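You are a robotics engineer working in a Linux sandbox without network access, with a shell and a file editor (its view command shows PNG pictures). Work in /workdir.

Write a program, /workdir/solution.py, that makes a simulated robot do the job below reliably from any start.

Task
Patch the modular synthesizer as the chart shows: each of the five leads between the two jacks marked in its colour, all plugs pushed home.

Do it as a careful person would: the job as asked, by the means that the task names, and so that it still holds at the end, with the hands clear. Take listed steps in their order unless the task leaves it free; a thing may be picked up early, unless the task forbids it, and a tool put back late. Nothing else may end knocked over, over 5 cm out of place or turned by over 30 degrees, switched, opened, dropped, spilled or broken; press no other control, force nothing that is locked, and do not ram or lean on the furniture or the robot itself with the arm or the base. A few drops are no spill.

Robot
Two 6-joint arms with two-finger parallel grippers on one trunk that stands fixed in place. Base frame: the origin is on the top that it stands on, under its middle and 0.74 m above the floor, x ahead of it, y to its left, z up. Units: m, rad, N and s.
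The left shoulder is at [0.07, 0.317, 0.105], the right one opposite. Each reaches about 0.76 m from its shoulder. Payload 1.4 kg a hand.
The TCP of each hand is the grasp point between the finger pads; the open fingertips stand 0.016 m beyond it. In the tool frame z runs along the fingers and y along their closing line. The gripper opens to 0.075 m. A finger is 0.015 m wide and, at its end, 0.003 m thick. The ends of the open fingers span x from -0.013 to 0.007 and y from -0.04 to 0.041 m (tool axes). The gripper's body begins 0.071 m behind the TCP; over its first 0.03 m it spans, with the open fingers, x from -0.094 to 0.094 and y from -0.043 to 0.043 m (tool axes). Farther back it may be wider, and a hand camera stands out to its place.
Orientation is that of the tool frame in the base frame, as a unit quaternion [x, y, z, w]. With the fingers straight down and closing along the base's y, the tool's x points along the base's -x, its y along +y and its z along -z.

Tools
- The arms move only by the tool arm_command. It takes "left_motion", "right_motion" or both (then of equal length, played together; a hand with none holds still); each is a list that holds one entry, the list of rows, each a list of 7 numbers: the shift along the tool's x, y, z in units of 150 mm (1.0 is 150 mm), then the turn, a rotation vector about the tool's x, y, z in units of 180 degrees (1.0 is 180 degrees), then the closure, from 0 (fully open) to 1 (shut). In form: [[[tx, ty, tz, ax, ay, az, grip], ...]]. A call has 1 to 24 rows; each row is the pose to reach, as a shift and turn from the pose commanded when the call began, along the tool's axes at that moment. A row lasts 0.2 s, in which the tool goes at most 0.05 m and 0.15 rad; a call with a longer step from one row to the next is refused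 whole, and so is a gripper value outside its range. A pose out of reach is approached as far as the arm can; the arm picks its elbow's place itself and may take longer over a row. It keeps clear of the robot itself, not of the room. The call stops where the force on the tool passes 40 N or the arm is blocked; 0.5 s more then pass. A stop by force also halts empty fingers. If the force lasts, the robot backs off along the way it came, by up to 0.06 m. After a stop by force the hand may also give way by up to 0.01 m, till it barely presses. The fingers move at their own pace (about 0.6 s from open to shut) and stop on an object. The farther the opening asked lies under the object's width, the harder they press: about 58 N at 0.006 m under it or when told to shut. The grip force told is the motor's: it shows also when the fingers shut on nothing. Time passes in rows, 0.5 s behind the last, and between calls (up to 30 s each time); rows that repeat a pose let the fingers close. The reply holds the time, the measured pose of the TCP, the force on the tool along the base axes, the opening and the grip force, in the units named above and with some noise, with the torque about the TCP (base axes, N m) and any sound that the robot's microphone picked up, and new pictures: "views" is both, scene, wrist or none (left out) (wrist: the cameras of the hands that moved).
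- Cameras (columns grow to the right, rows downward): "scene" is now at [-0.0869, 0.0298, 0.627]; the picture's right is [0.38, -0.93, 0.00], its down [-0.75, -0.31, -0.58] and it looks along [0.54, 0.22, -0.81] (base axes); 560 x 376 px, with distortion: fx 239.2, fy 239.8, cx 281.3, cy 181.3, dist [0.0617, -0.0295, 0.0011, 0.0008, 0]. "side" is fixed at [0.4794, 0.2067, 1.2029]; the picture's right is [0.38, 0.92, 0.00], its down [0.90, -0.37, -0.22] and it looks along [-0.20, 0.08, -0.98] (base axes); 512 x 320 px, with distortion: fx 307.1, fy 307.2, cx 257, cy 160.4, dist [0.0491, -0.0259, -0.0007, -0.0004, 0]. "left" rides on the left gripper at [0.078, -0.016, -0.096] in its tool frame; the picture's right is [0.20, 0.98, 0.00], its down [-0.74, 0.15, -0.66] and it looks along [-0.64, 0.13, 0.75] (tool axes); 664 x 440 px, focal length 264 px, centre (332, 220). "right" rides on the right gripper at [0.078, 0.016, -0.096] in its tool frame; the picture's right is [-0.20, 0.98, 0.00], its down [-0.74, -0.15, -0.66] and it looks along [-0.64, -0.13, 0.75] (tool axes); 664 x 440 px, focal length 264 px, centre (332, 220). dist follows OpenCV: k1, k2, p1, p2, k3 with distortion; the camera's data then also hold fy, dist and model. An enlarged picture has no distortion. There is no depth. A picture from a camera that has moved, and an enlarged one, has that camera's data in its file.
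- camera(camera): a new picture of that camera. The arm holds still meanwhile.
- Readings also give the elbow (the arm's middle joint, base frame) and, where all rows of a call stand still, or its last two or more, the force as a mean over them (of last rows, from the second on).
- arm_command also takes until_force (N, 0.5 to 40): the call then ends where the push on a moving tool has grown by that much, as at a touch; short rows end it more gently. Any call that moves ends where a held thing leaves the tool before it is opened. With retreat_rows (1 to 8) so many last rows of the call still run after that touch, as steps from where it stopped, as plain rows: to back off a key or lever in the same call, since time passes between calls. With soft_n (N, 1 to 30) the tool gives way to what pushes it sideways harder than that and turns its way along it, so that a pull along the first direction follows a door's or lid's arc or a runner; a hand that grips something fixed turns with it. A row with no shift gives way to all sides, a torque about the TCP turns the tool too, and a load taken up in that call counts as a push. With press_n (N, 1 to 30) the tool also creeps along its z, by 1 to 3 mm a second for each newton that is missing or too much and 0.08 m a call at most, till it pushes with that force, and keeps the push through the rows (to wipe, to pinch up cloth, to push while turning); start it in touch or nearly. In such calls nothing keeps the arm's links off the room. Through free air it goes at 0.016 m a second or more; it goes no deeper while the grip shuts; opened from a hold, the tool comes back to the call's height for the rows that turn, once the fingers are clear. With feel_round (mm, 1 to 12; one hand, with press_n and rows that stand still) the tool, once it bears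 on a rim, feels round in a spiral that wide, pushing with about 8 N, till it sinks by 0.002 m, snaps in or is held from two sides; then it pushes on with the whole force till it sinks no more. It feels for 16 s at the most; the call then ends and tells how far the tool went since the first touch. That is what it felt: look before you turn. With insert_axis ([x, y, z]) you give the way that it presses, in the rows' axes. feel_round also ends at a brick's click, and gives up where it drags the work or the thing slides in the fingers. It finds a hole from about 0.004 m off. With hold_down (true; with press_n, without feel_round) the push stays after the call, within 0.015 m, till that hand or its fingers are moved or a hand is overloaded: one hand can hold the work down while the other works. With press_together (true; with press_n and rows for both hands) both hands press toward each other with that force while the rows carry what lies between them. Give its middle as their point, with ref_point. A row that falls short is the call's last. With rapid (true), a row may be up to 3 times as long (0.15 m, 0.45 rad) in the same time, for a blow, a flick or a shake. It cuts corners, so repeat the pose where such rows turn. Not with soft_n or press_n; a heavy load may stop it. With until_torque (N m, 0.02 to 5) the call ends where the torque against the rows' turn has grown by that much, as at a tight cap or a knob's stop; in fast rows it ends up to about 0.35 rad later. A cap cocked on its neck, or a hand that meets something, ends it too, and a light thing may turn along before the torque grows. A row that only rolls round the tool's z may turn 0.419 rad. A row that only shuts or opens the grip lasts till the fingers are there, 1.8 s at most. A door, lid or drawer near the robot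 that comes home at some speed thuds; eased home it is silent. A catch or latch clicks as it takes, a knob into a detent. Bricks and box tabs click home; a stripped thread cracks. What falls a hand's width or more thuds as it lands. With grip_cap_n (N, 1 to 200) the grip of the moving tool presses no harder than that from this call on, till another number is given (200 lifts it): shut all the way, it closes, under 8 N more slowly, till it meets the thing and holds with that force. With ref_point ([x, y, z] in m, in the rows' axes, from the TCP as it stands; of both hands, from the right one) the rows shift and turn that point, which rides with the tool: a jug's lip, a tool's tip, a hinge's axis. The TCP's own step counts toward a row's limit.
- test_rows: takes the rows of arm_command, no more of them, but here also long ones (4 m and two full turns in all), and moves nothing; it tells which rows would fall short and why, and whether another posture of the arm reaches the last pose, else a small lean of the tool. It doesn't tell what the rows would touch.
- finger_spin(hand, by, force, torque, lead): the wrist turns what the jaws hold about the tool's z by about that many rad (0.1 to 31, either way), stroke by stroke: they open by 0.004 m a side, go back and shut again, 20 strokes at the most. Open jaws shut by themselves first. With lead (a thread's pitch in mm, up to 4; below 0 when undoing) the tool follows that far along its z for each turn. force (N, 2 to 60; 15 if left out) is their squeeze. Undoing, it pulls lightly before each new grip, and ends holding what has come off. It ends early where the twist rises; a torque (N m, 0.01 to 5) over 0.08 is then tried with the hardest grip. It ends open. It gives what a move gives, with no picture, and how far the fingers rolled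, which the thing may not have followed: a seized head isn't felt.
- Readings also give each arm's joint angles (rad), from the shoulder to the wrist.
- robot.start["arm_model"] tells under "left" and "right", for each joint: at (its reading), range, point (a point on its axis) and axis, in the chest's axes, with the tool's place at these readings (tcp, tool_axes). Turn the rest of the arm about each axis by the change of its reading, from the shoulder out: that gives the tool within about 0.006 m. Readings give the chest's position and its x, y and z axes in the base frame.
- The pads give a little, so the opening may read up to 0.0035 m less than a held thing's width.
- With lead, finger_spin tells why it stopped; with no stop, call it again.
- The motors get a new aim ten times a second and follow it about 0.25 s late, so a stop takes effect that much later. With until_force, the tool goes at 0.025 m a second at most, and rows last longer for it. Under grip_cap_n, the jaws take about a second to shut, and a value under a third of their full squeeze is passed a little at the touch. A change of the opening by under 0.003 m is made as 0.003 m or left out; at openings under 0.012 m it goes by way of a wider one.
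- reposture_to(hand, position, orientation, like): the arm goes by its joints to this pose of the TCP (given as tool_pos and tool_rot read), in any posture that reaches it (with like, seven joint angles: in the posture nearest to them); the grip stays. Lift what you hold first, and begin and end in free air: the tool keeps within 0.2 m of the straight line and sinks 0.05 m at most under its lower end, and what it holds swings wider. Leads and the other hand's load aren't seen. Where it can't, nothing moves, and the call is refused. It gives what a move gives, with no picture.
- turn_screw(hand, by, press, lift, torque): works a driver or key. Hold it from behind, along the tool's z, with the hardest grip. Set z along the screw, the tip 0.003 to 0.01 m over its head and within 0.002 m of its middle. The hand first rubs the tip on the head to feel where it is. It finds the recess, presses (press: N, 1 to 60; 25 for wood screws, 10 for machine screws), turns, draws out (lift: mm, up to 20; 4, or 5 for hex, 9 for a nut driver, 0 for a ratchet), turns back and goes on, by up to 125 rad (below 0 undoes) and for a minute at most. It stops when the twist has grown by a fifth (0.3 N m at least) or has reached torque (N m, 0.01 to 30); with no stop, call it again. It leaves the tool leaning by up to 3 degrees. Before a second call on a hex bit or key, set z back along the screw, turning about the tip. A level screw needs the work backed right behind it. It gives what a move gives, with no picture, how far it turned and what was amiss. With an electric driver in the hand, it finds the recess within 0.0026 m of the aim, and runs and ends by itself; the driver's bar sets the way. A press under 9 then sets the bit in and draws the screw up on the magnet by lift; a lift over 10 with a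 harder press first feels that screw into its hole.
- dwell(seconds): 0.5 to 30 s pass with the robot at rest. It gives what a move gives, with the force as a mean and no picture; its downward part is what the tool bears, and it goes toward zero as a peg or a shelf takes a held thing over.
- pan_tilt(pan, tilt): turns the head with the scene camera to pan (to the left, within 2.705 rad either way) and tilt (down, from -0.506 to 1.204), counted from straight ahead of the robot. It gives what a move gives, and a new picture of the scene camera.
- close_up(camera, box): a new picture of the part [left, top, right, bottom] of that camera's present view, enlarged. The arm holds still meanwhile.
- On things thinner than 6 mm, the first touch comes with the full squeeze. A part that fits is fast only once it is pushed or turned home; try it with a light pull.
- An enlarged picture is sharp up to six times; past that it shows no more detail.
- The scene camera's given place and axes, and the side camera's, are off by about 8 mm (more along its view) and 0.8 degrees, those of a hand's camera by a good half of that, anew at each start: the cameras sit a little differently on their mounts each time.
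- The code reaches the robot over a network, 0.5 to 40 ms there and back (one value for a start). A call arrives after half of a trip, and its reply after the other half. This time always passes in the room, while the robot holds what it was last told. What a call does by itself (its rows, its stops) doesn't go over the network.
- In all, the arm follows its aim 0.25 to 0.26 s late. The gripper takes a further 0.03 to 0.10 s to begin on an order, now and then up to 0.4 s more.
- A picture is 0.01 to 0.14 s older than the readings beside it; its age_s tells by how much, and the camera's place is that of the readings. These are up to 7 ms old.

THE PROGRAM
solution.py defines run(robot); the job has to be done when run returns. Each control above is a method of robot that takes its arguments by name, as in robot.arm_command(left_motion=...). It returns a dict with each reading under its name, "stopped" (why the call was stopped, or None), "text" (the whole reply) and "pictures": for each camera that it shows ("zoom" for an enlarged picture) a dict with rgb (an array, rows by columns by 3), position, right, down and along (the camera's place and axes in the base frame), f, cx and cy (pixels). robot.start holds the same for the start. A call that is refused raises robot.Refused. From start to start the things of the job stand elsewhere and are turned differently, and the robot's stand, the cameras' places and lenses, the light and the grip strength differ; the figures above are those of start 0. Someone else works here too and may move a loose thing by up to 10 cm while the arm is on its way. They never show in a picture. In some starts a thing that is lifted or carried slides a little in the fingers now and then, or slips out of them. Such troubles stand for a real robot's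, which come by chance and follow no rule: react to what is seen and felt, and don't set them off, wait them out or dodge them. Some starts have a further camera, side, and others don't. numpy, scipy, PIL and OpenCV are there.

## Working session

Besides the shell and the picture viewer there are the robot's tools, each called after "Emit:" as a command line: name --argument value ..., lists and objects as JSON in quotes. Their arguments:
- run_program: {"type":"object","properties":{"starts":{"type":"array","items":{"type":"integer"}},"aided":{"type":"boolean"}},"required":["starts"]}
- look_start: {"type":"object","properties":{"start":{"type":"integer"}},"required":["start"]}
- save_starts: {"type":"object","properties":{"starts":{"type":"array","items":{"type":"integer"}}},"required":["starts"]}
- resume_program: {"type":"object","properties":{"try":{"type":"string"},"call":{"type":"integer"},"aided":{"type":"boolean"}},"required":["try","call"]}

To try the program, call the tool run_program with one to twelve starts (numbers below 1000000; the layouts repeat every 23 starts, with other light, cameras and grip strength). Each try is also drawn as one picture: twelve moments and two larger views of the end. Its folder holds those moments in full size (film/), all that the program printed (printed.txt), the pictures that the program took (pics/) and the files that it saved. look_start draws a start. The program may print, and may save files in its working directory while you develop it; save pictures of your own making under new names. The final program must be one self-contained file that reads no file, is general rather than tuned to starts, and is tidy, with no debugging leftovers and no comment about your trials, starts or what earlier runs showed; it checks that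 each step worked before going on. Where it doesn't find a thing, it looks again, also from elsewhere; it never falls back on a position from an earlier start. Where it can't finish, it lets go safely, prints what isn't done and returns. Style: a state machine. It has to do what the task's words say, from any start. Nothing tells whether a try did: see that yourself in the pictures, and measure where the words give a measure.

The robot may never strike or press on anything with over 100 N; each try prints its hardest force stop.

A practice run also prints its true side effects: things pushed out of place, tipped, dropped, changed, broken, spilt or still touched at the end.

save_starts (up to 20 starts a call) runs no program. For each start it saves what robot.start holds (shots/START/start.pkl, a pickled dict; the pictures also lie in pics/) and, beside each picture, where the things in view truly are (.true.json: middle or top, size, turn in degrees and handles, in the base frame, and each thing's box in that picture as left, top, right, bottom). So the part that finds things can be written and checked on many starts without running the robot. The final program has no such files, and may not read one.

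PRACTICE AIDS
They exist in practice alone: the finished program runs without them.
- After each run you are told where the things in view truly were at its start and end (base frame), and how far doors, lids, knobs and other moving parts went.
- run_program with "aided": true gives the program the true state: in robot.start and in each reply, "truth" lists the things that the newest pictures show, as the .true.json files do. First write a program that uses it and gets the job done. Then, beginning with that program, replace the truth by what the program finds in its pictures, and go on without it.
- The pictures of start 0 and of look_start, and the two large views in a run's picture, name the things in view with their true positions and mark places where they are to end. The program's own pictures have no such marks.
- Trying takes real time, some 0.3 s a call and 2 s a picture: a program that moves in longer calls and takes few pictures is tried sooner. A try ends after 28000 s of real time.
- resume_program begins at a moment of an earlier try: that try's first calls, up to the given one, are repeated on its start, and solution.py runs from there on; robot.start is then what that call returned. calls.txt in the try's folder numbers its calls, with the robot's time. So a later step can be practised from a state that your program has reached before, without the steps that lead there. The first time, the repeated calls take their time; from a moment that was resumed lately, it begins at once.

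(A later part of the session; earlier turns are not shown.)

```bash
cd /workdir; ls; wc -l src/*.py; cat build.sh; cat ed.py
```

```text
__pycache__
build.sh
dbg.py
dev.py
ed.py
exp
kin.py
lg.sh
lib0.py
mont.py
pic.py
pics
piv.py
prs.py
res.sh
runs
seg.sh
shots
solution.py
src
src_021
src_027
src_030
src_032
src_033
src_old
st.sh
start0
t1.py
t10.py
t11.py
t12.py
t13.py
t14.py
t15.py
t16.py
t17.py
t18.py
t19.py
t2.py
t20.py
t21.py
t22.py
t23.py
t24.py
t25.py
t26.py
t27.py
t28.py
t29.py
t3.py
t30.py
t31.py
t32.py
t33.py
t34.py
t35.py
t4.py
t5.py
t6.py
t7.py
t8.py
t9.py
tl.sh
util.py
v
   126 src/a_geom.py
   122 src/b_panel.py
   411 src/c_plug.py
    41 src/d_chart.py
   249 src/e_arm.py
   212 src/f_room.py
   300 src/g_plan.py
   692 src/h_job.py
  2153 total
#!/bin/bash
# build.sh [exp]  -> solution.py
cd /workdir
if [ -n "$1" ]; then cat src/*.py dbg.py exp/$1.py > solution.py; else cat src/*.py > solution.py; fi
python3 -m py_compile solution.py
def sub(f,a,b,n=1):
    f='/workdir/src/'+f+'.py' if '.' not in f else f
    s=open(f).read(); assert s.count(a)>=1,(f,a)
    assert n==0 or s.count(a)==n,(f,a,s.count(a))
    open(f,'w').write(s.replace(a,b))
def cut(f,a,b,new):
    f='/workdir/src/'+f+'.py' if '.' not in f else f
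    s=open(f).read(); i=s.index(a); j=s.index(b,i) if b else len(s); open(f,'w').write(s[:i]+new+s[j:])
```

```bash
cd /workdir; cat src/e_arm.py
```

```text
# ------------------------------------------------------------------ the arms

FULL_OPENING = 0.075
# The joints' stiffness in N m/rad, and by what share the links bend beyond what the joints read.
JOINT_STIFFNESS, UNREAD_FLEX = np.array([80.0, 80.0, 80.0, 10.0, 10.0, 10.0]), 0.3
# The spheres (x, y, z, radius) round the left hand that the robot keeps off its own arm.
GUARD_SPHERES = np.array([(0.0744, -0.0194, -0.1431, 0.0572), (-0.029, 0.0, -0.0484, 0.0859)])


class Hitch(Exception):
    """A step did not work out."""


class Snag(Hitch):
    """Something holds back the hand of the arm that is given."""


class Kinematics:
    """Closed-form kinematics of one arm, from the model that the robot gives."""

    def __init__(self, start, side):
        model, used = start["arm_model"][side], [0, 1, 3, 4, 5, 6]
        chest = Pose(start["chest position"], np.transpose(start["chest axes"]))
        self.level = np.array([0, 0, np.pi / 2, 0, np.pi / 2, 0])
        self.range = np.array(model["range"])[used]
        chain, points, axes = chest, [], []
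        for k, angle in zip(used, self.level):
            point, axis = np.array(model["point"][k]), unit(model["axis"][k])
            points.append(chain.out(point))
            axes.append(chain.R @ axis)
            R = exp_rot(axis * (angle - model["at"][k]))
            chain = chain * Pose(point - R @ point, R)
        tool = chain * Pose(model["tcp"], Rotation.from_matrix(np.transpose(model["tool_axes"])).as_matrix())
        wrist = np.array([points[4][0], points[4][1], points[5][2]])
        self.base, self.wrist, self.tool_R = points[0] * [1, 1, 0], tool.into(wrist), tool.R
        self.shoulder = (points[1] - self.base)[[0, 2]]
        self.upper, self.fore = (points[2] - points[1])[[0, 2]], (points[3] - points[2])[[0, 2]]
        self.link = wrist[0] - points[3][0]
        self.signs = np.sign([axes[0][2], 1, 1, 1, axes[4][2], axes[5][0]])
        self.guard = GUARD_SPHERES * [1, 1 if side == "left" else -1, 1, 1]

    def outward(self, point):
        return bearing(np.asarray(point) - self.base)

    def facing(self, pose):
        """The bearing of the hand's camera side, counted without a jump over the wrist's whole range."""
        outward = self.outward(pose.out(self.wrist))
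        return outward + (bearing(pose.R[:, 0]) - outward) % (2 * np.pi)

    def radius(self, point):
        return float(np.hypot(*(point - self.base)[:2]))

    def joints(self, pose):
        """The joint angles for a tool pose, limits not applied; the arm is stretched towards one that is too far."""
        wrist = pose.out(self.wrist) - self.base
        turn = bearing(wrist)
        c, s = np.cos(turn), np.sin(turn)
        R = np.array([[c, s, 0], [-s, c, 0], [0, 0, 1]]) @ pose.R @ self.tool_R.T
        pitch, yaw = np.arctan2(-R[2, 0], R[0, 0]), np.arcsin(np.clip(R[1, 0], -1, 1))
        roll = np.arctan2(-R[1, 2], R[1, 1])
        reach = np.array([np.hypot(*wrist[:2]), wrist[2]]) - self.shoulder \
            - self.link * np.array([np.cos(pitch), -np.sin(pitch)])
        a, b = np.hypot(*self.upper), np.hypot(*self.fore)
        d = np.clip(np.hypot(*reach), abs(a - b) + 0.001, a + b - 0.001)
        reach = d * unit(reach)
        upper = np.arctan2(reach[0], reach[1]) - np.arccos((a * a + d * d - b * b) / (2 * a * d))
        rest = reach - a * np.array([np.sin(upper), np.cos(upper)])
        fore = np.arctan2(rest[0], rest[1]) - np.arctan2(*self.fore)
        upper -= np.arctan2(*self.upper)
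        return self.level + self.signs * [turn, upper, fore - upper, pitch - fore, yaw, roll]

    def links(self, q):
        """The places of shoulder, elbow, the forearm's end and the wrist at these joint angles."""
        turn, *bends = (self.signs * (q - self.level))[:4]
        points = [self.shoulder]
        for (x, z), angle in zip((self.upper, self.fore, (self.link, 0.0)), np.cumsum(bends)):
            c, s = np.cos(angle), np.sin(angle)
            points.append(points[-1] + [c * x + s * z, c * z - s * x])
        return self.base + np.array(points) @ [heading(turn), UP]

    def tool(self, q):
        a = self.signs * (q - self.level)
        R = Rotation.from_euler("ZYZ", [a[0], a[1:4].sum(), a[4]]).as_matrix() @ exp_rot([a[5], 0, 0]) @ self.tool_R
        return Pose(self.links(q)[-1] - R @ self.wrist, R)

    def sweep(self, corners):
        """Poses a few centimetres apart that lead through the corners, by even turns of the joints."""
        joints, path = [self.joints(pose) for pose in corners], []
        for a, b in zip(joints, joints[1:]):
            n = int(np.abs((b - a) * [3, 3, 3, 2, 2, 1]).max() / 0.2) + 1
            path += [self.tool(a + (b - a) * k / n) for k in range(1, n + 1)]
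        return path[:-1] + corners[-1:]

    def slack(self, pose):
        """How far a pose is within reach: rad to a joint's limit, or tenths of a metre to the arm's own body."""
        q = self.joints(pose)
        slack = min((q - self.range[:, 0]).min(), (self.range[:, 1] - q).min())
        if slack < -0.2:
            return float(slack)
        centres, (shoulder, elbow, _, wrist) = pose.out(self.guard[:, :3]), self.links(q)
        if np.linalg.norm(wrist - pose.out(self.wrist)) > 1e-4:
            return -1.0
        gaps = np.minimum(rod_distance(centres, self.base, self.base + 0.075 * UP) - 0.05,
                          rod_distance(centres, shoulder, elbow) - 0.0202) - self.guard[:, 3]
        return float(min(slack, 10 * gaps.min()))

    def eased(self, pose, slack=0.05):
        """The pose, tipped or moved outwards as little as it takes to reach it; None if nothing helps."""
        out = heading(self.outward(pose.out(self.wrist)))
        changes = [(angle, shift) for angle in np.radians(np.arange(0, 61, 3)) for shift in np.arange(0, 0.07, 0.01)]
        for angle, shift in sorted(changes, key=lambda change: change[0] + 12 * change[1]):
            eased = Pose(pose.p + shift * out, exp_rot(np.cross(out, UP) * angle) @ pose.R)
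            if self.slack(eased) > slack:
                return eased
        return None

    def loaded(self, pose, point, force):
        """The command under which the soft joints keep the tool at `pose` while its `point` pushes with `force`."""
        q = self.joints(pose)
        torque = np.array([(self.tool(q + dq).out(point) - pose.out(point)) @ force for dq in 1e-5 * np.eye(6)]) / 1e-5
        return self.tool(q + (1 + UNREAD_FLEX) * torque / JOINT_STIFFNESS)


class Arm:
    """One arm with its hand camera.

    `aim` is the commanded tool pose and `pose` the measured one; `snapped` is set when a plug is heard to snap home.
    `mount` is the camera's pose in the tool frame.
    """

    def __init__(self, robot, side):
        self.robot, self.side = robot, side
        self.kin = Kinematics(robot.start, side)
        self.absorb(robot.start)
        self.aim, self.jaws, self.snapped = self.pose, FULL_OPENING, False
        pictures = robot.start["pictures"]
        self.lens = View((pictures if side in pictures else robot.camera(camera=side)["pictures"])[side])
        self.mount, self.calibrated = self.pose.inverse() * self.lens.pose, False
        self.calibrate(self.lens)

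    def calibrate(self, view):
        """Unless it is done, correct the camera's place, and a view's with it, by where that view shows the open fingers."""
        view.pose = self.mount
        offset = None if self.calibrated else fingers_offset(view, self.opening)
        if offset is not None:
            self.mount, self.calibrated = self.mount.shifted(-offset), True
        view.pose = self.pose * self.mount

    def absorb(self, reply):
        side = self.side
        self.reply = reply
        self.pose = Pose(reply[side + "_tool_pos"], Rotation.from_quat(reply[side + "_tool_rot"]).as_matrix())
        self.opening, self.force = reply[side + "_opening"], float(np.linalg.norm(reply[side + "_contact_force"]))

    def motion(self, poses):
        closure = float(np.clip(1 - self.jaws / FULL_OPENING, 0, 1))
        steps = [self.aim.inverse() * pose for pose in poses]
        return {self.side + "_motion": [[[*map(float, s.p / 0.15), *map(float, log_rot(s.R) / np.pi), closure]
                                         for s in steps]]}

    def reaches(self, poses):
        return "fall short" not in self.robot.test_rows(**self.motion(poses))["text"]

    def follow(self, poses, step=0.025, turn=0.1, hold=0, **options):
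        """Go through the poses on straight lines, in rows of at most `step` and `turn`."""
        rows, last = [], self.aim
        for pose in poses:
            shift, twist = pose.p - last.p, log_rot(last.R.T @ pose.R)
            n = max(1, int(np.ceil(max(np.linalg.norm(shift) / step, np.linalg.norm(twist) / turn))))
            rows += [Pose(last.p + shift * k / n, last.R @ exp_rot(twist * k / n)) for k in range(1, n + 1)]
            last = pose
        rows += [last] * hold
        for k in range(0, len(rows), 24):
            self.absorb(self.robot.arm_command(**self.motion(rows[k:k + 24]), **options))
            self.aim, text = rows[k:k + 24][-1], self.reply["text"]
            self.snapped |= "snap" in text
            if "commanded pose is now the measured" in text:
                self.aim = self.pose
                raise Hitch(self.reply["stopped"])
            if "out of reach" in text:
                self.settle()
                break

    def settle(self):
        """Command the pose that the arm has, after a call that left its command somewhere else."""
        reply, side, self.aim = self.reply, self.side, self.pose
        with suppress(self.robot.Refused):
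            self.absorb(self.robot.reposture_to(hand=side, position=reply[side + "_tool_pos"],
                                                orientation=reply[side + "_tool_rot"], like=reply[side + "_joint angles"]))

    def go(self, pose, **options):
        self.follow([pose], **options)

    def shift(self, delta, **options):
        self.go(self.aim.shifted(delta), **options)

    def corrected(self, target):
        """The command, moved by what the measured pose lacks of the target."""
        lag = self.aim.p - self.pose.p
        return Pose(target.p + unit(lag) * min(np.linalg.norm(lag), 0.012), target.R @ self.pose.R.T @ self.aim.R)

    def lag(self, direction, point=np.zeros(3)):
        """How far a point of the tool trails its command."""
        return float((self.aim.out(point) - self.pose.out(point)) @ direction)

    def bear(self, rest, point, way, ahead, force):
        """Exert a force along `way` at a point of the tool that is `ahead` of the command `rest`; tells how far it is then."""
        self.go(self.kin.loaded(rest.shifted(way * ahead), point, force * way), step=0.004, turn=0.04)
        return (self.pose.out(point) - rest.out(point)) @ way - UNREAD_FLEX * self.lag(way, point)

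    def set_jaws(self, opening, **options):
        self.jaws = opening
        self.go(self.aim, **options)

    def look(self, centre=None, zoom=1.0):
        """A picture of the hand camera, enlarged about a point if one is given."""
        self.lens.pose = self.pose * self.mount
        if centre is None:
            view = View(self.robot.camera(camera=self.side)["pictures"][self.side])
        else:
            view = enlarge(self.robot, self.side, self.lens, centre, zoom)
        view.pose = self.lens.pose
        return view


def enlarge(robot, camera, lens, centre, zoom):
    half = lens.size / (2.0 * zoom)
    middle = np.clip(lens.project(centre), half, lens.size - half)
    box = [float(v) for v in np.r_[middle - half, middle + half]]
    return View(robot.close_up(camera=camera, box=box)["pictures"]["zoom"])


class Head:
    """The scene camera on its pan and tilt mount."""

    def __init__(self, robot):
        self.robot = robot
        self.lens = View(robot.start["pictures"]["scene"])

    def look(self, centre, radius):
        """An undistorted picture of what lies within `radius` of a point; turns the head if it has to."""
        sight = np.asarray(centre) - self.lens.pose.p
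        half = self.lens.f * radius / np.linalg.norm(sight)
        if not self.lens.inside(self.lens.project(centre), min(1.3 * half, 0.4 * self.lens.size[1])):
            tilt = min(np.arctan2(-sight[2], np.hypot(*sight[:2])), 1.2)
            self.lens = View(self.robot.pan_tilt(pan=bearing(sight), tilt=float(tilt))["pictures"]["scene"])
        return enlarge(self.robot, "scene", self.lens, centre, max(self.lens.size[1] / (2 * half), 1.05))
```

```bash
cd /workdir; sed -n 1,345p src/h_job.py
```

```text
# ------------------------------------------------------------------ the job

ORDER = ["yellow", "purple", "green", "blue", "red"]
HOME_RISE, SNAG_LAG, STUCK_LAG, CLEAR_HEIGHT = 0.0017, 0.012, 0.013, 0.21
MOST_STEPS, MOST_HITCHES, MOST_SETBACKS = 1500, 12, 40
# The least opening that the fingers read when they have shut on each part of a lead.
THINNEST = {PINCH_AT: 0.0100, CORD_AT: 0.0006, SHAFT_AT: 0.0024}
# A plug that lies farther out than this may swing off the table when its lead is taken by the other end.
BRINK = 0.37
# Places round the synthesizer to look at, in the panel's frame.
SPOTS = [(0.14, 0.34), (0.06, 0.23), (0.06, -0.23), (0.12, -0.40), (0.2, 0.48), (-0.1, 0.28), (-0.1, -0.28)]
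# Ways out from under a cord: a move towards the camera's side (m), a lean that way and a turn (degrees).
SHEDS = [(0.10, 25, 0), (-0.10, -35, 0), (0.03, 10, 70), (0.03, 10, -70), (-0.06, -35, 50), (-0.06, -35, -50)]


def post(arm, direction, reach, height, tilt):
    """A pose with the hand stretched out from its arm's foot, tipped outwards by `tilt` degrees."""
    return Pose(arm.kin.base + reach * heading(direction) + UP * height, hand_rot(direction + np.pi, -np.radians(tilt)))


def plumb_line(arm, heights):
    """The poses within reach at these heights over the arm's aim."""
    return [pose for pose in (arm.kin.eased(arm.aim.shifted(UP * height)) for height in heights) if pose]


class Job:
    """The state machine. Each state is a method that returns the next state, or None at the end."""

    def __init__(self, robot):
        self.robot, self.head = robot, Head(robot)
        self.left, self.right = Arm(robot, "left"), Arm(robot, "right")
        self.room = Room([self.left, self.right])
        self.rest = {self.left: post(self.left, 1.52, 0.36, 0.18, 17), self.right: post(self.right, -0.26, 0.22, 0.22, 20)}
        self.marked, self.whereabouts, self.home = {}, {}, set()
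        self.hitches, self.tries, self.presses, self.setbacks, self.snags = Counter(), Counter(), Counter(), 0, 0
        self.clutter, self.eyes, self.shunned_rots, self.shunned_spots = np.zeros((0, 3)), [], [], []
        self.arm, self.pinch_at = self.left, PINCH_AT
        self.colour = self.jack = self.grip = self.held = self.cord = None
        self.panel = self.head_panel = self.stance = self.outwards = None
        self.depth, self.farther = 0.0, np.zeros(3)
        self.sighted, self.in_doubt, self.inspected = False, False, True

    # -- helpers

    def attempt(self, step, most):
        """Count a try at a step for the present plug."""
        self.tries[step] += 1
        if self.tries[step] > most:
            raise Hitch(f"too many tries to {step}")

    def holding(self):
        return self.arm.jaws == 0 and THINNEST[self.pinch_at] < self.arm.opening < 0.0165

    def seated_ends(self):
        return [jack for jack in self.marked[self.colour] if jack in self.room.seated]

    def cord_in_front(self):
        """Whether the cord has to lie on the camera's side; behind the fingers, one that runs sideways jams the swing."""
        return bool(self.seated_ends() or self.tries["jammed"])

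    def proceed(self, arm, path):
        """Follow a path in stretches, the shortest among the cords; back off where something holds the hand back."""
        laden = self.held is not None and arm is self.arm
        path, k = [arm.aim] + path, 1
        while k < len(path):
            free = takewhile(lambda pose: not self.room.may_hook(arm, pose), path[k - 1:k + (3 if laden else 8)])
            end = k + max(len(list(free)) - 1, 1)
            arm.follow(path[k:end], step=0.045, turn=0.145)
            if np.linalg.norm(arm.pose.p - arm.aim.p) > SNAG_LAG:
                arm.follow(path[max(k - 3, 0):end][::-1], step=0.045, turn=0.145)
                if np.linalg.norm(arm.pose.p - arm.aim.p) > SNAG_LAG:
                    arm.settle()
                raise Snag(arm)
            if laden:
                self.cord = self.cord.moved(arm.aim)
            k = end

    def travel(self, arm, goal):
        laden = self.held is not None and arm is self.arm
        path = goal and self.room.route(arm, goal, *((self.held, self.cord) if laden else ()))[0]
        if not path:
            raise Hitch("no way there")
        self.proceed(arm, path)
        if np.linalg.norm(arm.pose.p - goal.p) > 0.025:
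            raise Hitch("the arm did not get there")

    def make_way(self, arm):
        """Take the other arm out of this one's way."""
        if arm is self.left and np.linalg.norm(self.right.aim.p - self.rest[self.right].p) > 0.03:
            self.travel(self.right, self.rest[self.right])
        if arm is self.right and (self.left.aim.p[1] < 0.25 or self.left.aim.p[2] < 0.15):
            self.travel(self.left, post(self.left, 0.3, 0.24, 0.27, 30))

    def go_to_rest(self):
        for arm in (self.right, self.left):
            self.travel(arm, self.rest[arm])

    def pinch(self, grip, steps):
        """From just above a grip, go along the fingers till their tips bear, at most `steps` beyond it, and shut them."""
        arm, ahead = grip.arm, grip.arm.pose.R[:, 2]
        arm.shift(ahead * (LOW + 0.004 * bool(steps)), step=0.008)
        for _ in range(steps):
            if arm.lag(ahead) > 0.0045:
                break
            arm.shift(ahead * 0.003)
        if steps or arm.lag(ahead) > 0.0045:
            preload = 0.0025 + (grip.opening / 2 - grip.radius) * abs(arm.pose.R[2, 1])
            arm.shift(ahead * (preload - arm.lag(ahead)))
        self.pinch_at = grip.at
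        arm.set_jaws(0.0, hold=2, grip_cap_n=200)

    def meet_case(self, pivot, wanted):
        """Push the lightly held plug on till its tip is felt or seen to bear on the case; tells the swing from there."""
        arm, before = self.left, self.held
        arm.go(pivot.pose(0, 0.003), step=0.008)
        for _ in range(4):
            if arm.lag(pivot.push) > 0.005:
                break
            self.held = copy(before)
            with suppress(Hitch):
                self.measure_held()
            if self.held.score > 0.65 and pivot.sign * (pitch_in_hand(before) - pitch_in_hand(self.held)) > 0.12:
                break
            self.held = before
            arm.shift(pivot.push * 0.009, step=0.005)
        ahead = (arm.pose.out(self.held.tip) - pivot.spot) @ pivot.push
        return Pivot(self.held, wanted, (pivot.spot + ahead * pivot.push) * [1, 1, 0], pivot.push, pivot.leans[0], pivot.sign)

    def swing(self, pivot, wanted):
        """Push the lightly held plug through its swing, as far as it goes with ease."""
        arm, beyond = self.left, 0.004
        for shares in ((0.1, 0.2, 0.3), (0.4, 0.5), (0.6, 0.7), (0.8, 0.9), (1.0,)):
            self.held = plug_in_hand(self.colour, wanted + 0.1 * pivot.sign, pivot.pinch, pivot.length)
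            if shares[0] > 0.1 and arm.lag(pivot.push) > STUCK_LAG:
                return
            arm.follow([pivot.pose(share, beyond) for share in shares], step=0.007, turn=0.06)
        expected = self.held
        for _ in range(3):
            self.measure_held()
            short = pivot.sign * (pitch_in_hand(self.held) - wanted)
            if short < 0.06 or arm.lag(pivot.push) > STUCK_LAG + 0.004 * (short < 0.3):
                return
            arm.shift(pivot.push * min(short * pivot.length, 0.012), step=0.005)
            self.held = expected

    def push(self, rest, sunk, force):
        """Push the held plug down its jack, `sunk` below the command `rest`; tells how far below that it is then."""
        return self.left.bear(rest, self.held.middle, -self.panel.R[:, 2], sunk, force)

    def measure_held(self):
        """See how the plug sits in the hand; where a cord or a shadow hides it, it is taken to sit as it did just before.

        `farther` corrects its distance from the camera, where a picture tells least.
        """
        arm = self.left
        if not self.holding():
            raise Hitch("the plug has left the fingers")
        view = arm.look(arm.pose.out(self.held.point(0.040)), 3.6)
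        view.pose = arm.mount
        held = held_plug(view, self.held.shifted(-self.farther))
        if self.held.score > 0.6 and held.score < (0.4 if held.axis @ self.held.axis > 0.85 else 0.7):
            self.held.score -= 0.1
        elif held.score < 0.4:
            raise Hitch("no plug seen in the hand")
        else:
            self.held = held.shifted(self.farther)

    def measure_panel(self, reach=0.0):
        """Find the panel in the left hand's picture; `reach` is how far it may be from where it was seen last."""
        view, jacks = self.left.look(), self.room.free_jacks()
        guess = search_panel(view, self.panel, jacks, reach, 0.15) if reach else self.panel
        panel, seen = fit_panel(view, guess, jacks, 0.1 if reach else 0.02)
        if seen:
            self.panel = panel
        elif reach:
            raise Hitch("the jacks are not seen")
        return view

    def room_near(self, arm, place):
        """The room as a hand sees it, if the case is near a place and in its sight."""
        room, jacks = self.room, self.room.free_jacks()
        if room.case_distance(place) > 0.06:
            return room
        view = arm.look()
        panel, seen = fit_panel(view, search_panel(view, room.panel, jacks, 0.02, 0.05), jacks, 0.04)
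        return room.as_seen(panel) if len(seen) > 3 and np.linalg.norm(panel.into(place) - room.panel.into(place)) < 0.028 else room

    def tip_over_jack(self):
        return self.panel.into(self.left.pose.out(self.held.tip)) - jack_place(self.jack)

    def has_entered(self):
        """Look whether the held plug's tip is down in its jack, and note it if so."""
        self.measure_panel()
        *aside, height = self.tip_over_jack()
        if height < -0.0055 and np.hypot(*aside) < 0.008:
            self.room.seated[self.jack], self.depth = self.colour, -height
        return self.jack in self.room.seated

    def choose_grip(self, plugs, room, view=None):
        """Choose a plug, a hand and a grip, to put it in or else to move it; tells whether there is any.

        With the `view` from over the present grip, the choice heeds what lies round the plug and stays near that grip.
        """
        best, detour, present = (np.inf, None), 1.0 + self.tries["move the plug"], view and self.grip
        colours = [colour for colour in ORDER if colour != self.colour or not self.seated_ends()]
        ways = [(self.left, PINCH_AT, True, 0.0)]
        ways += [(arm, at, False, detour + 1.2 * (at != PINCH_AT)) for at in RADIUS_AT for arm in room.arms]
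        for plug in plugs:
            around = room.as_seen(room.panel.shifted(room.intrusion(plug)))
            litter = litter_round(view, plug, colours) if view else ()
            risk = 2 * (1 - plug.score) + 3 * any(other.middle[0] > max(plug.middle[0], BRINK) for other in plugs)
            for arm, at, to_insert, extra in ways:
                for gaps, narrow in pad_gaps(at):
                    grip = Grip(arm, plug, at, gaps, to_insert)
                    cost = risk + extra + narrow + 0.6 * self.tries[arm.side, at]
                    cost += 0.3 * bool(present and (arm, at) != (present.arm, present.at))
                    if cost < best[0]:
                        effort, grip.pose = best_grip(around, grip, 3.0 * self.cord_in_front(),
                                                      present.pose.R if present and arm is present.arm else None,
                                                      self.shunned_rots, litter, best[0] - cost)
                        best = (cost + effort, grip) if grip.pose else best
        if best[1]:
            self.grip, self.whereabouts[self.colour] = best[1], best[1].plug.middle
        return bool(best[1])

    def choose_cord(self, cords):
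        """Choose a grip on one of these caught cords, another at each try, and the way to draw it; tells whether there is any."""
        panel, turn = self.room.panel, self.presses[self.jack] - 1
        for k in range(turn, turn + len(cords)):
            point, way, side = cords[k % len(cords)]
            lead = Plug(None, point + (CORD_AT - BARREL_MIDDLE) * way, way).moved(panel)
            self.grip = Grip(self.left, lead, CORD_AT, pad_gaps(CORD_AT)[0][0], False)
            _, self.grip.pose = best_grip(self.room, self.grip, present=self.left.pose.R)
            if self.grip.pose:
                self.outwards = panel.R @ unit((side + 0.3 * way) * [1, 1, 0] + 0.6 * UP)
                return True
        return False

    def views(self):
        """Pictures of the table, first of where the present lead is likely to be, each with the area that it shows."""
        room, likely = self.room, self.whereabouts.get(self.colour)
        right_side = room.panel.out([0.06, -0.33, -PANEL_Z])
        if likely is None or room.panel.into(likely)[1] < -CASE_Y:
            self.make_way(self.left)
            yield self.head.look(right_side, 0.26), right_side, 0.32
        spots = [room.panel.out([x, y, -PANEL_Z]) for x, y in SPOTS]
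        if likely is not None:
            spots = [likely, likely] + sorted(spots, key=lambda spot: np.linalg.norm(spot - likely))
        for spot in spots:
            arm = self.left if self.left.kin.radius(spot) < self.right.kin.radius(spot) + 0.1 else self.right
            self.make_way(arm)
            pose = lookout(room, arm, spot, self.eyes)
            if pose:
                self.travel(arm, pose)
                self.eyes.append(pose.out(arm.mount.p))
                yield arm.look(spot, 1.1), spot, 0.2
        self.go_to_rest()
        for centre, radius in ((room.panel.p, 0.2), (right_side, 0.3)):
            yield self.head.look(centre, radius), centre, radius + 0.05

    # -- states

    def survey(self):
        """Find the synthesizer and read the chart; if that fails, with the left arm elsewhere and in a wider view."""
        self.go_to_rest()
        for aside, radius in ((0.0, 0.26), (0.0, 0.36), (0.13, 0.3), (-0.13, 0.3)):
            view, guess = self.head.look([0.28, 0.26 + aside, 0.09], radius), Pose([0.21, 0.26 + aside, PANEL_Z], np.eye(3))
            panel, seen = fit_panel(view, search_panel(view, guess, JACKS, 0.13, 0.25), JACKS, 0.01)
            reading = read_chart(view, panel) if len(seen) >= 13 else None
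            if reading:
                lift = UP * (PANEL_Z - panel.p[2])
                self.head_panel, self.room.panel = panel, Pose(panel.p + lift, exp_rot(UP * bearing(panel.R[:, 0])))
                self.room.chart, self.marked = reading[0].shifted(lift), reading[1]
                return self.choose_lead
            self.travel(self.left, post(self.left, 1.75, 0.42, 0.14, 20))
        return self.finish

    def choose_lead(self):
        if not self.marked:
            return self.survey
        self.tries.clear()
        leads = [colour for colour in ORDER
                 if self.hitches[colour] < MOST_HITCHES and not self.home.issuperset(self.marked[colour])]
        if self.in_doubt or not leads and not self.inspected:
            return self.inspect
        if not leads:
            return self.finish
        self.colour, self.inspected = min(leads, key=lambda colour: self.hitches[colour] // 5), False
        self.jack = next((jack for jack in self.seated_ends() if jack not in self.home), None)
        return self.revisit if self.jack else self.search

    def search(self):
        self.attempt("find the plug", 6)
        for view, centre, half in self.views():
            if self.choose_grip(self.room.loose_plugs(view, self.colour, centre, half)[:2], self.room):
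                self.clutter = self.room.clutter(view, self.colour)
                return self.approach
        self.hitches[self.colour] += 2
        raise Hitch("no plug found that can be taken")

    def approach(self):
        """Come over the plug, and choose the grip anew by what the hand sees there."""
        self.attempt("reach the plug", 10)
        before, place = self.grip, self.grip.plug.middle
        arm = self.arm = before.arm
        self.make_way(arm)
        arm.jaws = WORK_OPENING
        self.travel(arm, hover_pose(arm, before.pose))
        view = arm.look(place, 1.5)
        arm.calibrate(view)
        plugs = self.room.loose_plugs(view, self.colour, place, 0.09, before.plug)[:2]
        if not (plugs and self.choose_grip(plugs, self.room_near(arm, plugs[0].middle), view)):
            self.shunned_rots.append(before.pose.R)
            return self.search
        return self.close_in if self.grip.is_near(before) else self.approach

    def close_in(self):
        """Come down to just over the plug, and look once more."""
        arm, plug = self.arm, self.grip.plug
        arm.jaws = self.grip.opening
        arm.go(backed(self.grip.pose, LOW))
        plugs = self.room.loose_plugs(arm.look(plug.middle, 2.0), self.colour, plug.middle, 0.04, plug)
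        misses = [np.linalg.norm(seen.middle - plug.middle) + 0.02 * np.linalg.norm(seen.axis - plug.axis) for seen in plugs]
        if plugs and min(misses) < 0.02:
            self.grip = self.grip.renewed(self.room, plugs[np.argmin(misses)])
        elif plugs and plugs[0].score > plug.score - 0.1 and self.choose_grip(plugs[:1], self.room):
            arm.go(hover_pose(arm, arm.aim.shifted(LOW * arm.aim.R[:, 2])))
            return self.approach
        arm.go(backed(self.grip.pose, LOW))
        arm.go(arm.corrected(backed(self.grip.pose, LOW)))
        return self.take

    def take(self):
        arm, grip, self.snags, self.farther = self.arm, self.grip, 0, np.zeros(3)
        way_up = [backed(grip.pose, LOW), hover_pose(arm, grip.pose)]
        self.pinch(grip, min(2 * self.tries[arm.side, grip.at], 4) if grip.afloat(self.room) else 5)
        if not self.holding():
            self.tries[arm.side, grip.at] += 1
            self.shunned_rots.append(grip.pose.R)
            arm.set_jaws(max(grip.opening, arm.opening + 0.006))
            arm.follow(way_up)
            return self.approach
        self.held = plug_in_hand(self.colour, pitch_in_hand(grip.plug.moved(grip.pose.inverse())), PINCH, grip.at)
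```

```bash
cd /workdir; sed -n 346,700p src/h_job.py
```

```text
        seated, self.shunned_rots = self.seated_ends(), []
        end = self.room.jack_point(seated[0], PLUG_LENGTH - SHAFT_LENGTH) if seated else grip.plug.point(0.15)
        self.cord = Cord(arm.kin, arm.aim, end, bool(seated), wrap(bearing(-grip.plug.axis) - bearing(end - arm.aim.p)))
        self.proceed(arm, way_up)
        if not self.holding():
            raise Hitch("the plug has left the fingers")
        return self.choose_jack if grip.to_insert else self.lay_down

    def lay_down(self):
        """Put the held plug on the table, where the left hand can take it afresh."""
        self.attempt("move the plug", 4)
        arm = self.arm
        drop = best_drop(self.room, arm, self.held, self.cord, self.clutter, self.cord_in_front())
        if drop is None:
            raise Hitch("no place to lay the plug")
        plug = self.held.moved(drop)
        self.travel(arm, hover_pose(arm, drop))
        self.whereabouts[self.colour] = plug.middle
        arm.follow([backed(drop, LOW), drop], step=0.012)
        arm.set_jaws(WORK_OPENING)
        self.held = None
        arm.follow([backed(drop, LOW), hover_pose(arm, drop)])
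        if self.in_doubt:
            return self.lift_clear
        self.make_way(self.left)
        plug = Plug(self.colour, plug.middle * [1, 1, 0] + UP * BARREL_RADIUS, heading(bearing(plug.axis)), 1.0)
        return self.approach if self.choose_grip([plug], self.room) else self.search

    def choose_jack(self):
        """The first plug of a lead goes where it leaves the second one near the case, with cord to spare."""
        side = np.sign(self.room.panel.into(self.grip.plug.middle)[1])
        free = [jack for jack in self.marked[self.colour] if jack not in self.room.seated]
        self.jack = min(free, key=lambda jack: abs(CASE_Y - side * jack_place(jack)[1] - 0.11))
        self.measure_held()
        return self.turn_plug

    def turn_plug(self):
        """Swing the plug in the fingers, against a side of the case, till it points along them."""
        arm, room, swings = self.left, self.room, self.tries["turn the plug"]
        inwards = -heading(arm.kin.outward(room.jack_point(self.jack)))
        panel = self.panel if self.tries["meet the jack"] else room.panel.shifted(0.008 * inwards)
        wanted = np.radians(np.interp(arm.kin.radius(panel.out(jack_place(self.jack))), [0.09, 0.145], [0, 7]))
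        if -0.25 < pitch_in_hand(self.held) < 0.5:
            ideal = plug_in_hand(self.colour, wanted, pinch_on(self.held), np.linalg.norm(self.held.tip - pinch_on(self.held)))
            cost, self.stance = best_stance(room, arm, panel, self.held, self.cord, self.jack)
            if cost < best_stance(room, arm, panel, ideal, self.cord, self.jack)[0] + 0.4 * (swings + 1):
                return self.carry
        if swings > self.tries["jammed"] and pitch_in_hand(self.held) > 0.4:
            self.tries["jammed"] = swings
            return self.lay_down
        self.attempt("turn the plug", 5)
        pivot = best_pivot(room, arm, self.held, self.cord, wanted, self.clutter, self.shunned_spots)
        if pivot is None:
            raise Hitch("no room to turn the plug")
        self.travel(arm, pivot.pose(0, -0.022))
        arm.set_jaws(0.0, grip_cap_n=2)
        with suppress(Hitch):
            self.swing(self.meet_case(pivot, wanted), wanted)
        arm.set_jaws(0.0, hold=1, grip_cap_n=200)
        arm.shift(-pivot.push * (arm.lag(pivot.push) + 0.025), step=0.015)
        self.measure_held()
        if pitch_in_hand(self.held) < -0.25:
            self.shunned_spots.append(pivot.spot)
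        return self.turn_plug

    def carry(self):
        arm, room = self.left, self.room
        self.panel, height = room.panel, 0.06 if room.seated else 0.035
        self.travel(arm, arm.kin.eased(upright_pose(room.panel, self.held, self.stance, self.jack, height), 0.03))
        arm.go(entry_pose(arm, room.panel, self.held, self.stance, self.jack, 0.02)[0], step=0.015)
        return self.take_aim

    def take_aim(self):
        """Over the jack, see where the plug sits in the hand and where the panel lies under it."""
        self.attempt("meet the jack", 5)
        arm, pitch = self.left, pitch_in_hand(self.held)
        self.measure_held()
        self.measure_panel(0.025)
        tipped = max(entry_pose(arm, self.panel, self.held, self.stance, self.jack, h)[1] for h in (0.004, -ENTRY_DEPTH))
        if abs(pitch_in_hand(self.held) - pitch) > 0.14 or tipped > MOST_TIPPED:
            self.proceed(arm, plumb_line(arm, (0.02, 0.04)))
            return self.turn_plug
        return self.align

    def align(self):
        """Bring the tip just over the jack, by the hand's camera."""
        arm, arm.snapped = self.left, False
        for height in (0.012, 0.008) + (0.0055,) * 5:
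            arm.go(arm.corrected(entry_pose(arm, self.panel, self.held, self.stance, self.jack, height)[0]))
            touching = arm.lag(-UP) > 0.007
            if height < 0.006 or touching:
                self.measure_panel()
                miss = np.hypot(*self.tip_over_jack()[:2])
                if miss < 0.0008 or touching:
                    break
        return self.enter if miss < 0.0025 else self.back_off

    def enter(self):
        """Feed the tip into the jack, as far as it goes with a light push."""
        arm, down = self.left, -self.panel.R[:, 2]
        arm.go(arm.corrected(entry_pose(arm, self.panel, self.held, self.stance, self.jack, -ENTRY_DEPTH)[0]), step=0.003)
        rest = arm.aim.shifted(-down * arm.lag(down, self.held.middle))
        if self.tip_over_jack()[2] < -0.003:
            self.push(rest, self.push(rest, 0.002, ENTRY_FORCE), 1.0)
        else:
            arm.go(rest, step=0.004)
        if self.has_entered():
            return self.check
        height, eye = self.tip_over_jack()[2], self.panel.into(arm.pose.out(arm.mount.p))[2]
        if abs(height) < 0.0055:
            change = (self.held.tip - arm.mount.p) * height / (eye - height)
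            self.held, self.farther = self.held.shifted(change), self.farther + change
        return self.feel

    def feel(self):
        """Let the tip, which bears on the jack's rim, feel round for the hole."""
        arm = self.left
        with suppress(Hitch):
            arm.go(arm.aim, hold=2, press_n=ENTRY_FORCE, feel_round=4 + self.tries["meet the jack"],
                   insert_axis=[float(v) for v in -self.panel.R[:, 2] @ arm.aim.R])
        arm.settle()
        return self.check if self.has_entered() else self.back_off

    def back_off(self):
        """Lift the tip off the panel for a new try; if it does not come up, it is in the jack after all."""
        arm, start = self.left, self.left.pose
        arm.go(start.shifted(0.006 * self.panel.R[:, 2]), step=0.004)
        if arm.lag(UP) > 0.0045 and np.hypot(*self.tip_over_jack()[:2]) < 0.005:
            arm.go(start)
            self.room.seated[self.jack], self.depth = self.colour, 0.009
            return self.check
        arm.follow([start.shifted(0.012 * self.panel.R[:, 2]),
                    entry_pose(arm, self.panel, self.held, self.stance, self.jack, 0.02)[0]], step=0.008)
        return self.take_aim

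    def revisit(self):
        """Come down over a plug that stands in its jack but is not home."""
        arm, room = self.left, self.room
        self.arm, self.pinch_at, self.panel, self.depth, arm.snapped = arm, PINCH_AT, room.panel, ENTRY_DEPTH, False
        facings = arm.kin.outward(room.jack_point(self.jack)) + np.radians(np.arange(75, 286, 15))
        holds = press_holds(room, arm, room.panel, self.colour, facings, self.jack)
        if not holds:
            raise Hitch("the jack is out of reach")
        _, hold, R = cheapest(holds)
        self.make_way(arm)
        arm.jaws = REGRIP_OPENING
        self.travel(arm, arm.kin.eased(upright_pose(room.panel, hold, R, self.jack, 0.06), 0.03))
        arm.go(entry_pose(arm, room.panel, hold, R, self.jack, 0.03)[0], step=0.015)
        self.measure_panel(0.025)
        arm.go(arm.corrected(entry_pose(arm, self.panel, hold, R, self.jack, 0.0)[0]), step=0.008)
        self.held = hold
        return self.check

    def check(self):
        """Open the fingers, so that the plug stands free in its jack, and see whether it is home."""
        arm = self.left
        arm.set_jaws(REGRIP_OPENING + 0.002)
        view = self.measure_panel()
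        plug = standing_plug(view, self.colour, self.panel, self.jack)
        self.sighted = plug.score > 0.4
        if self.sighted:
            self.depth = min(SHAFT_LENGTH - plug.rise, SHAFT_LENGTH)
        if arm.snapped and not (self.sighted and plug.rise > 2 * HOME_RISE) \
                or self.sighted and plug.rise < HOME_RISE and self.presses[self.jack] > 1:
            return self.withdraw
        if self.tries["press the plug home"] and self.depth > SHAFT_LENGTH - 0.008 \
                and self.choose_cord(caught_cords(view, self.panel, self.jack)):
            return self.free_cord
        return self.regrip

    def free_cord(self):
        """Draw out the cord that is caught under the standing plug's barrel and keeps it from going home."""
        arm, self.held = self.left, None
        self.hitches[self.colour] += 1
        self.proceed(arm, plumb_line(arm, (0.02, 0.04)))
        self.travel(arm, hover_pose(arm, self.grip.pose))
        self.panel = self.room.panel
        self.measure_panel(0.025)
        low = backed(self.panel * self.room.panel.inverse() * self.grip.pose, LOW)
        arm.go(arm.corrected(low), step=0.015)
        arm.go(arm.corrected(low))
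        self.pinch(self.grip, 4)
        if self.holding():
            rest, drawn = arm.pose.shifted(0.002 * UP), 0.0
            for force in np.arange(2.0, CORD_FORCE + 1, 2.0):
                drawn = max(arm.bear(rest, PINCH, self.outwards, drawn, force), 0.0)
                if drawn > 0.015:
                    break
            arm.go(Pose(arm.pose.p + 0.006 * UP, rest.R), step=0.008, turn=0.06)
        arm.set_jaws(REGRIP_OPENING)
        return self.lift_clear

    def regrip(self):
        """Take the standing plug anew, so that the fingers do not jam it in the jack."""
        arm, room = self.left, self.room
        self.attempt("press the plug home", 5)
        facings = bearing(arm.pose.R[:, 0]) + np.radians(np.arange(-24, 25, 8))
        holds = [(cost + turn_between(R, arm.pose.R), hold, R)
                 for cost, hold, R in press_holds(room, arm, self.panel, self.colour, facings, self.jack)]
        if not holds:
            raise Hitch("no room to press the plug")
        holds.sort(key=lambda option: option[0])
        for _, hold, R in holds[:12] + holds[:1]:
            if arm.reaches([pressing_pose(arm, self.panel, hold, R, self.jack, SHAFT_LENGTH, FULL_FORCE)]):
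                break
        self.held = hold
        target = upright_pose(self.panel, hold, R, self.jack, -min(self.depth + 0.004 * self.tries["missed"], SHAFT_LENGTH))
        arm.go(arm.corrected(target), step=0.006, turn=0.06)
        arm.go(arm.corrected(target))
        arm.set_jaws(0.0, hold=2)
        if self.holding():
            return self.press
        if self.depth == SHAFT_LENGTH and not self.sighted:
            del room.seated[self.jack]
            raise Hitch("the plug has left the jack")
        self.depth = SHAFT_LENGTH
        self.tries["missed"] += 1
        return self.check

    def press(self):
        """Push straight down the jack, harder and harder, till the plug snaps home."""
        arm, arm.snapped = self.left, False
        rest, sunk, force = arm.aim, 0.0, ENTRY_FORCE
        self.presses[self.jack] += 1
        with suppress(Hitch):
            for _ in range(14):
                before, done = sunk, arm.snapped
                sunk = self.push(rest, sunk + 0.002, force)
                spare = MOST_FORCE - max(force, arm.force)
                if done or spare < 1.5 and sunk - before < 0.001 or self.depth + sunk > SHAFT_LENGTH + 0.008:
                    break
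                force = max(force, 18.0) if arm.snapped else force + min(5.0 * (sunk - before < 0.003), spare)
            sunk = self.push(rest, sunk, 2.0)
        self.depth = min(self.depth + sunk, SHAFT_LENGTH)
        return self.check

    def withdraw(self):
        """Note the plug as home, and where the panel lies as the left arm reckons it."""
        room, level = self.room, least_rot(self.panel.R[:, 2], UP)
        place = self.left.pose.p + level @ (self.panel.p - self.left.pose.p)
        shift, turn = (place - room.panel.p) * [1, 1, 0], bearing(room.panel.R.T @ self.panel.R[:, 0])
        share = 1.0 if abs(turn) > 0.04 or np.linalg.norm(shift) > 0.012 else 1.8 / (1 + len(room.seated))
        panel = Pose(room.panel.p + share * shift, exp_rot(UP * share * turn) @ room.panel.R)
        room.panel, room.chart = panel, room.chart if self.home else panel * room.panel.inverse() * room.chart
        self.home.add(self.jack)
        self.held, self.setbacks, self.eyes, self.shunned_spots = None, 0, [], []
        side = np.sign(room.panel.into(self.whereabouts.get(self.colour, room.panel.p))[1])
        self.whereabouts[self.colour] = room.panel.out([0.07, side * (CASE_Y + 0.07), -PANEL_Z])
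        return self.lift_clear

    def lift_clear(self):
        """Raise the empty hand over the cords."""
        self.proceed(self.arm, plumb_line(self.arm, np.arange(0.02, CLEAR_HEIGHT + 0.01 - self.arm.aim.p[2], 0.02)))
        return self.choose_lead

    def shed(self):
        """Slip the hand out from under a cord that lies over it: sink, tip and move aside."""
        arm = self.arm
        ahead, lean, turn = SHEDS[self.snags % len(SHEDS)]
        self.snags += 1
        start, facing = arm.kin.eased(arm.aim, 0.0) or arm.pose, bearing(arm.aim.R[:, 0])
        for share in (1.0, 0.7, 0.4):
            place = (start.p + share * ahead * heading(facing)) * [1, 1, 0] + 0.145 * UP
            goal = arm.kin.eased(Pose(place, hand_rot(facing + share * np.radians(turn), share * np.radians(lean))))
            if goal and self.room.clearance(arm, goal, arm.jaws) > 0.005:
                self.proceed(arm, arm.kin.sweep([start, goal]))
                break
        return self.lift_clear

    def recover(self):
        """After a hitch: lay a held plug on the table or, failing that, on what is below it; open the fingers."""
        arm = self.arm
        if self.held is not None and self.holding() and self.jack not in self.room.seated:
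            self.tries["recover"] += 1
            if self.tries["recover"] == 1:
                self.tries["move the plug"] = 0
                arm.set_jaws(0.0, grip_cap_n=200)
                self.proceed(arm, plumb_line(arm, (0.015, 0.03)))
                return self.lay_down
            if self.tries["recover"] == 2:
                self.proceed(arm, list(takewhile(lambda pose: self.room.clearance(arm, pose, 0.014, self.held) > 0.002,
                                                 plumb_line(arm, -np.arange(0.01, 0.3, 0.01)))))
        if self.held is not None:
            self.whereabouts[self.colour], self.held = arm.pose.p * [1, 1, 0], None
        arm.set_jaws(WORK_OPENING, grip_cap_n=200)
        return self.lift_clear

    def inspect(self):
        """With the arms out of the way, see whether the synthesizer has moved and how the plugs sit."""
        room = self.room
        self.go_to_rest()
        self.in_doubt, self.inspected = False, True
        view = self.head.look(room.panel.p + 0.02 * UP, 0.18)
        panel, rings = fit_panel(view, search_panel(view, self.head_panel, room.free_jacks(), 0.1, 0.2), JACKS, 0.01)
        if len(rings.keys() & room.free_jacks()) < 0.6 * len(room.free_jacks()):
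            return self.choose_lead
        shift, turn = (panel.p - self.head_panel.p) * [1, 1, 0], bearing(self.head_panel.R.T @ panel.R[:, 0])
        if np.linalg.norm(shift) > 0.007 or abs(turn) > 0.04:
            self.head_panel, room.panel = panel, Pose(room.panel.p + shift, exp_rot(UP * turn) @ room.panel.R)
        for colour, jack in ((colour, jack) for colour in ORDER for jack in self.marked[colour]):
            plug, bare = standing_plug(view, colour, panel, jack), rings.get(jack, 0) > 0.85
            if bare and plug.score < 0.4:
                room.seated.pop(jack, None)
                self.home.discard(jack)
            elif plug.score > 0.6 and not bare:
                room.seated[jack] = colour
                if plug.rise > 2 * HOME_RISE:
                    self.home.discard(jack)
        return self.choose_lead

    def finish(self):
        self.go_to_rest()
        return None

    def after(self, trouble):
        """The state that follows a hitch."""
        self.setbacks, self.in_doubt = self.setbacks + 1, bool(self.marked)
        if self.setbacks > MOST_SETBACKS and self.held is None:
            return None
        if isinstance(trouble, Snag) and self.held is None:
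            self.arm = trouble.args[0]
            if self.room.seated and self.arm is self.left:
                return self.shed
        self.hitches[self.colour] += 1
        return self.recover

    def report(self):
        if not self.marked:
            print("Not done: the synthesizer or its chart was not found, so no lead is patched.")
        for colour, jacks in self.marked.items():
            missing = sum(jack not in self.home for jack in jacks)
            if missing:
                print(f"Not done: {missing} of the {colour} lead's two plugs not home.")


def run(robot):
    job = Job(robot)
    state, steps = job.survey, 0
    while state is not None:
        steps += 1
        if steps == MOST_STEPS:
            job.hitches.update(dict.fromkeys(ORDER, MOST_HITCHES))
        try:
            state = state()
        except (Hitch, robot.Refused) as trouble:
            state = job.after(trouble)
    job.report()
```

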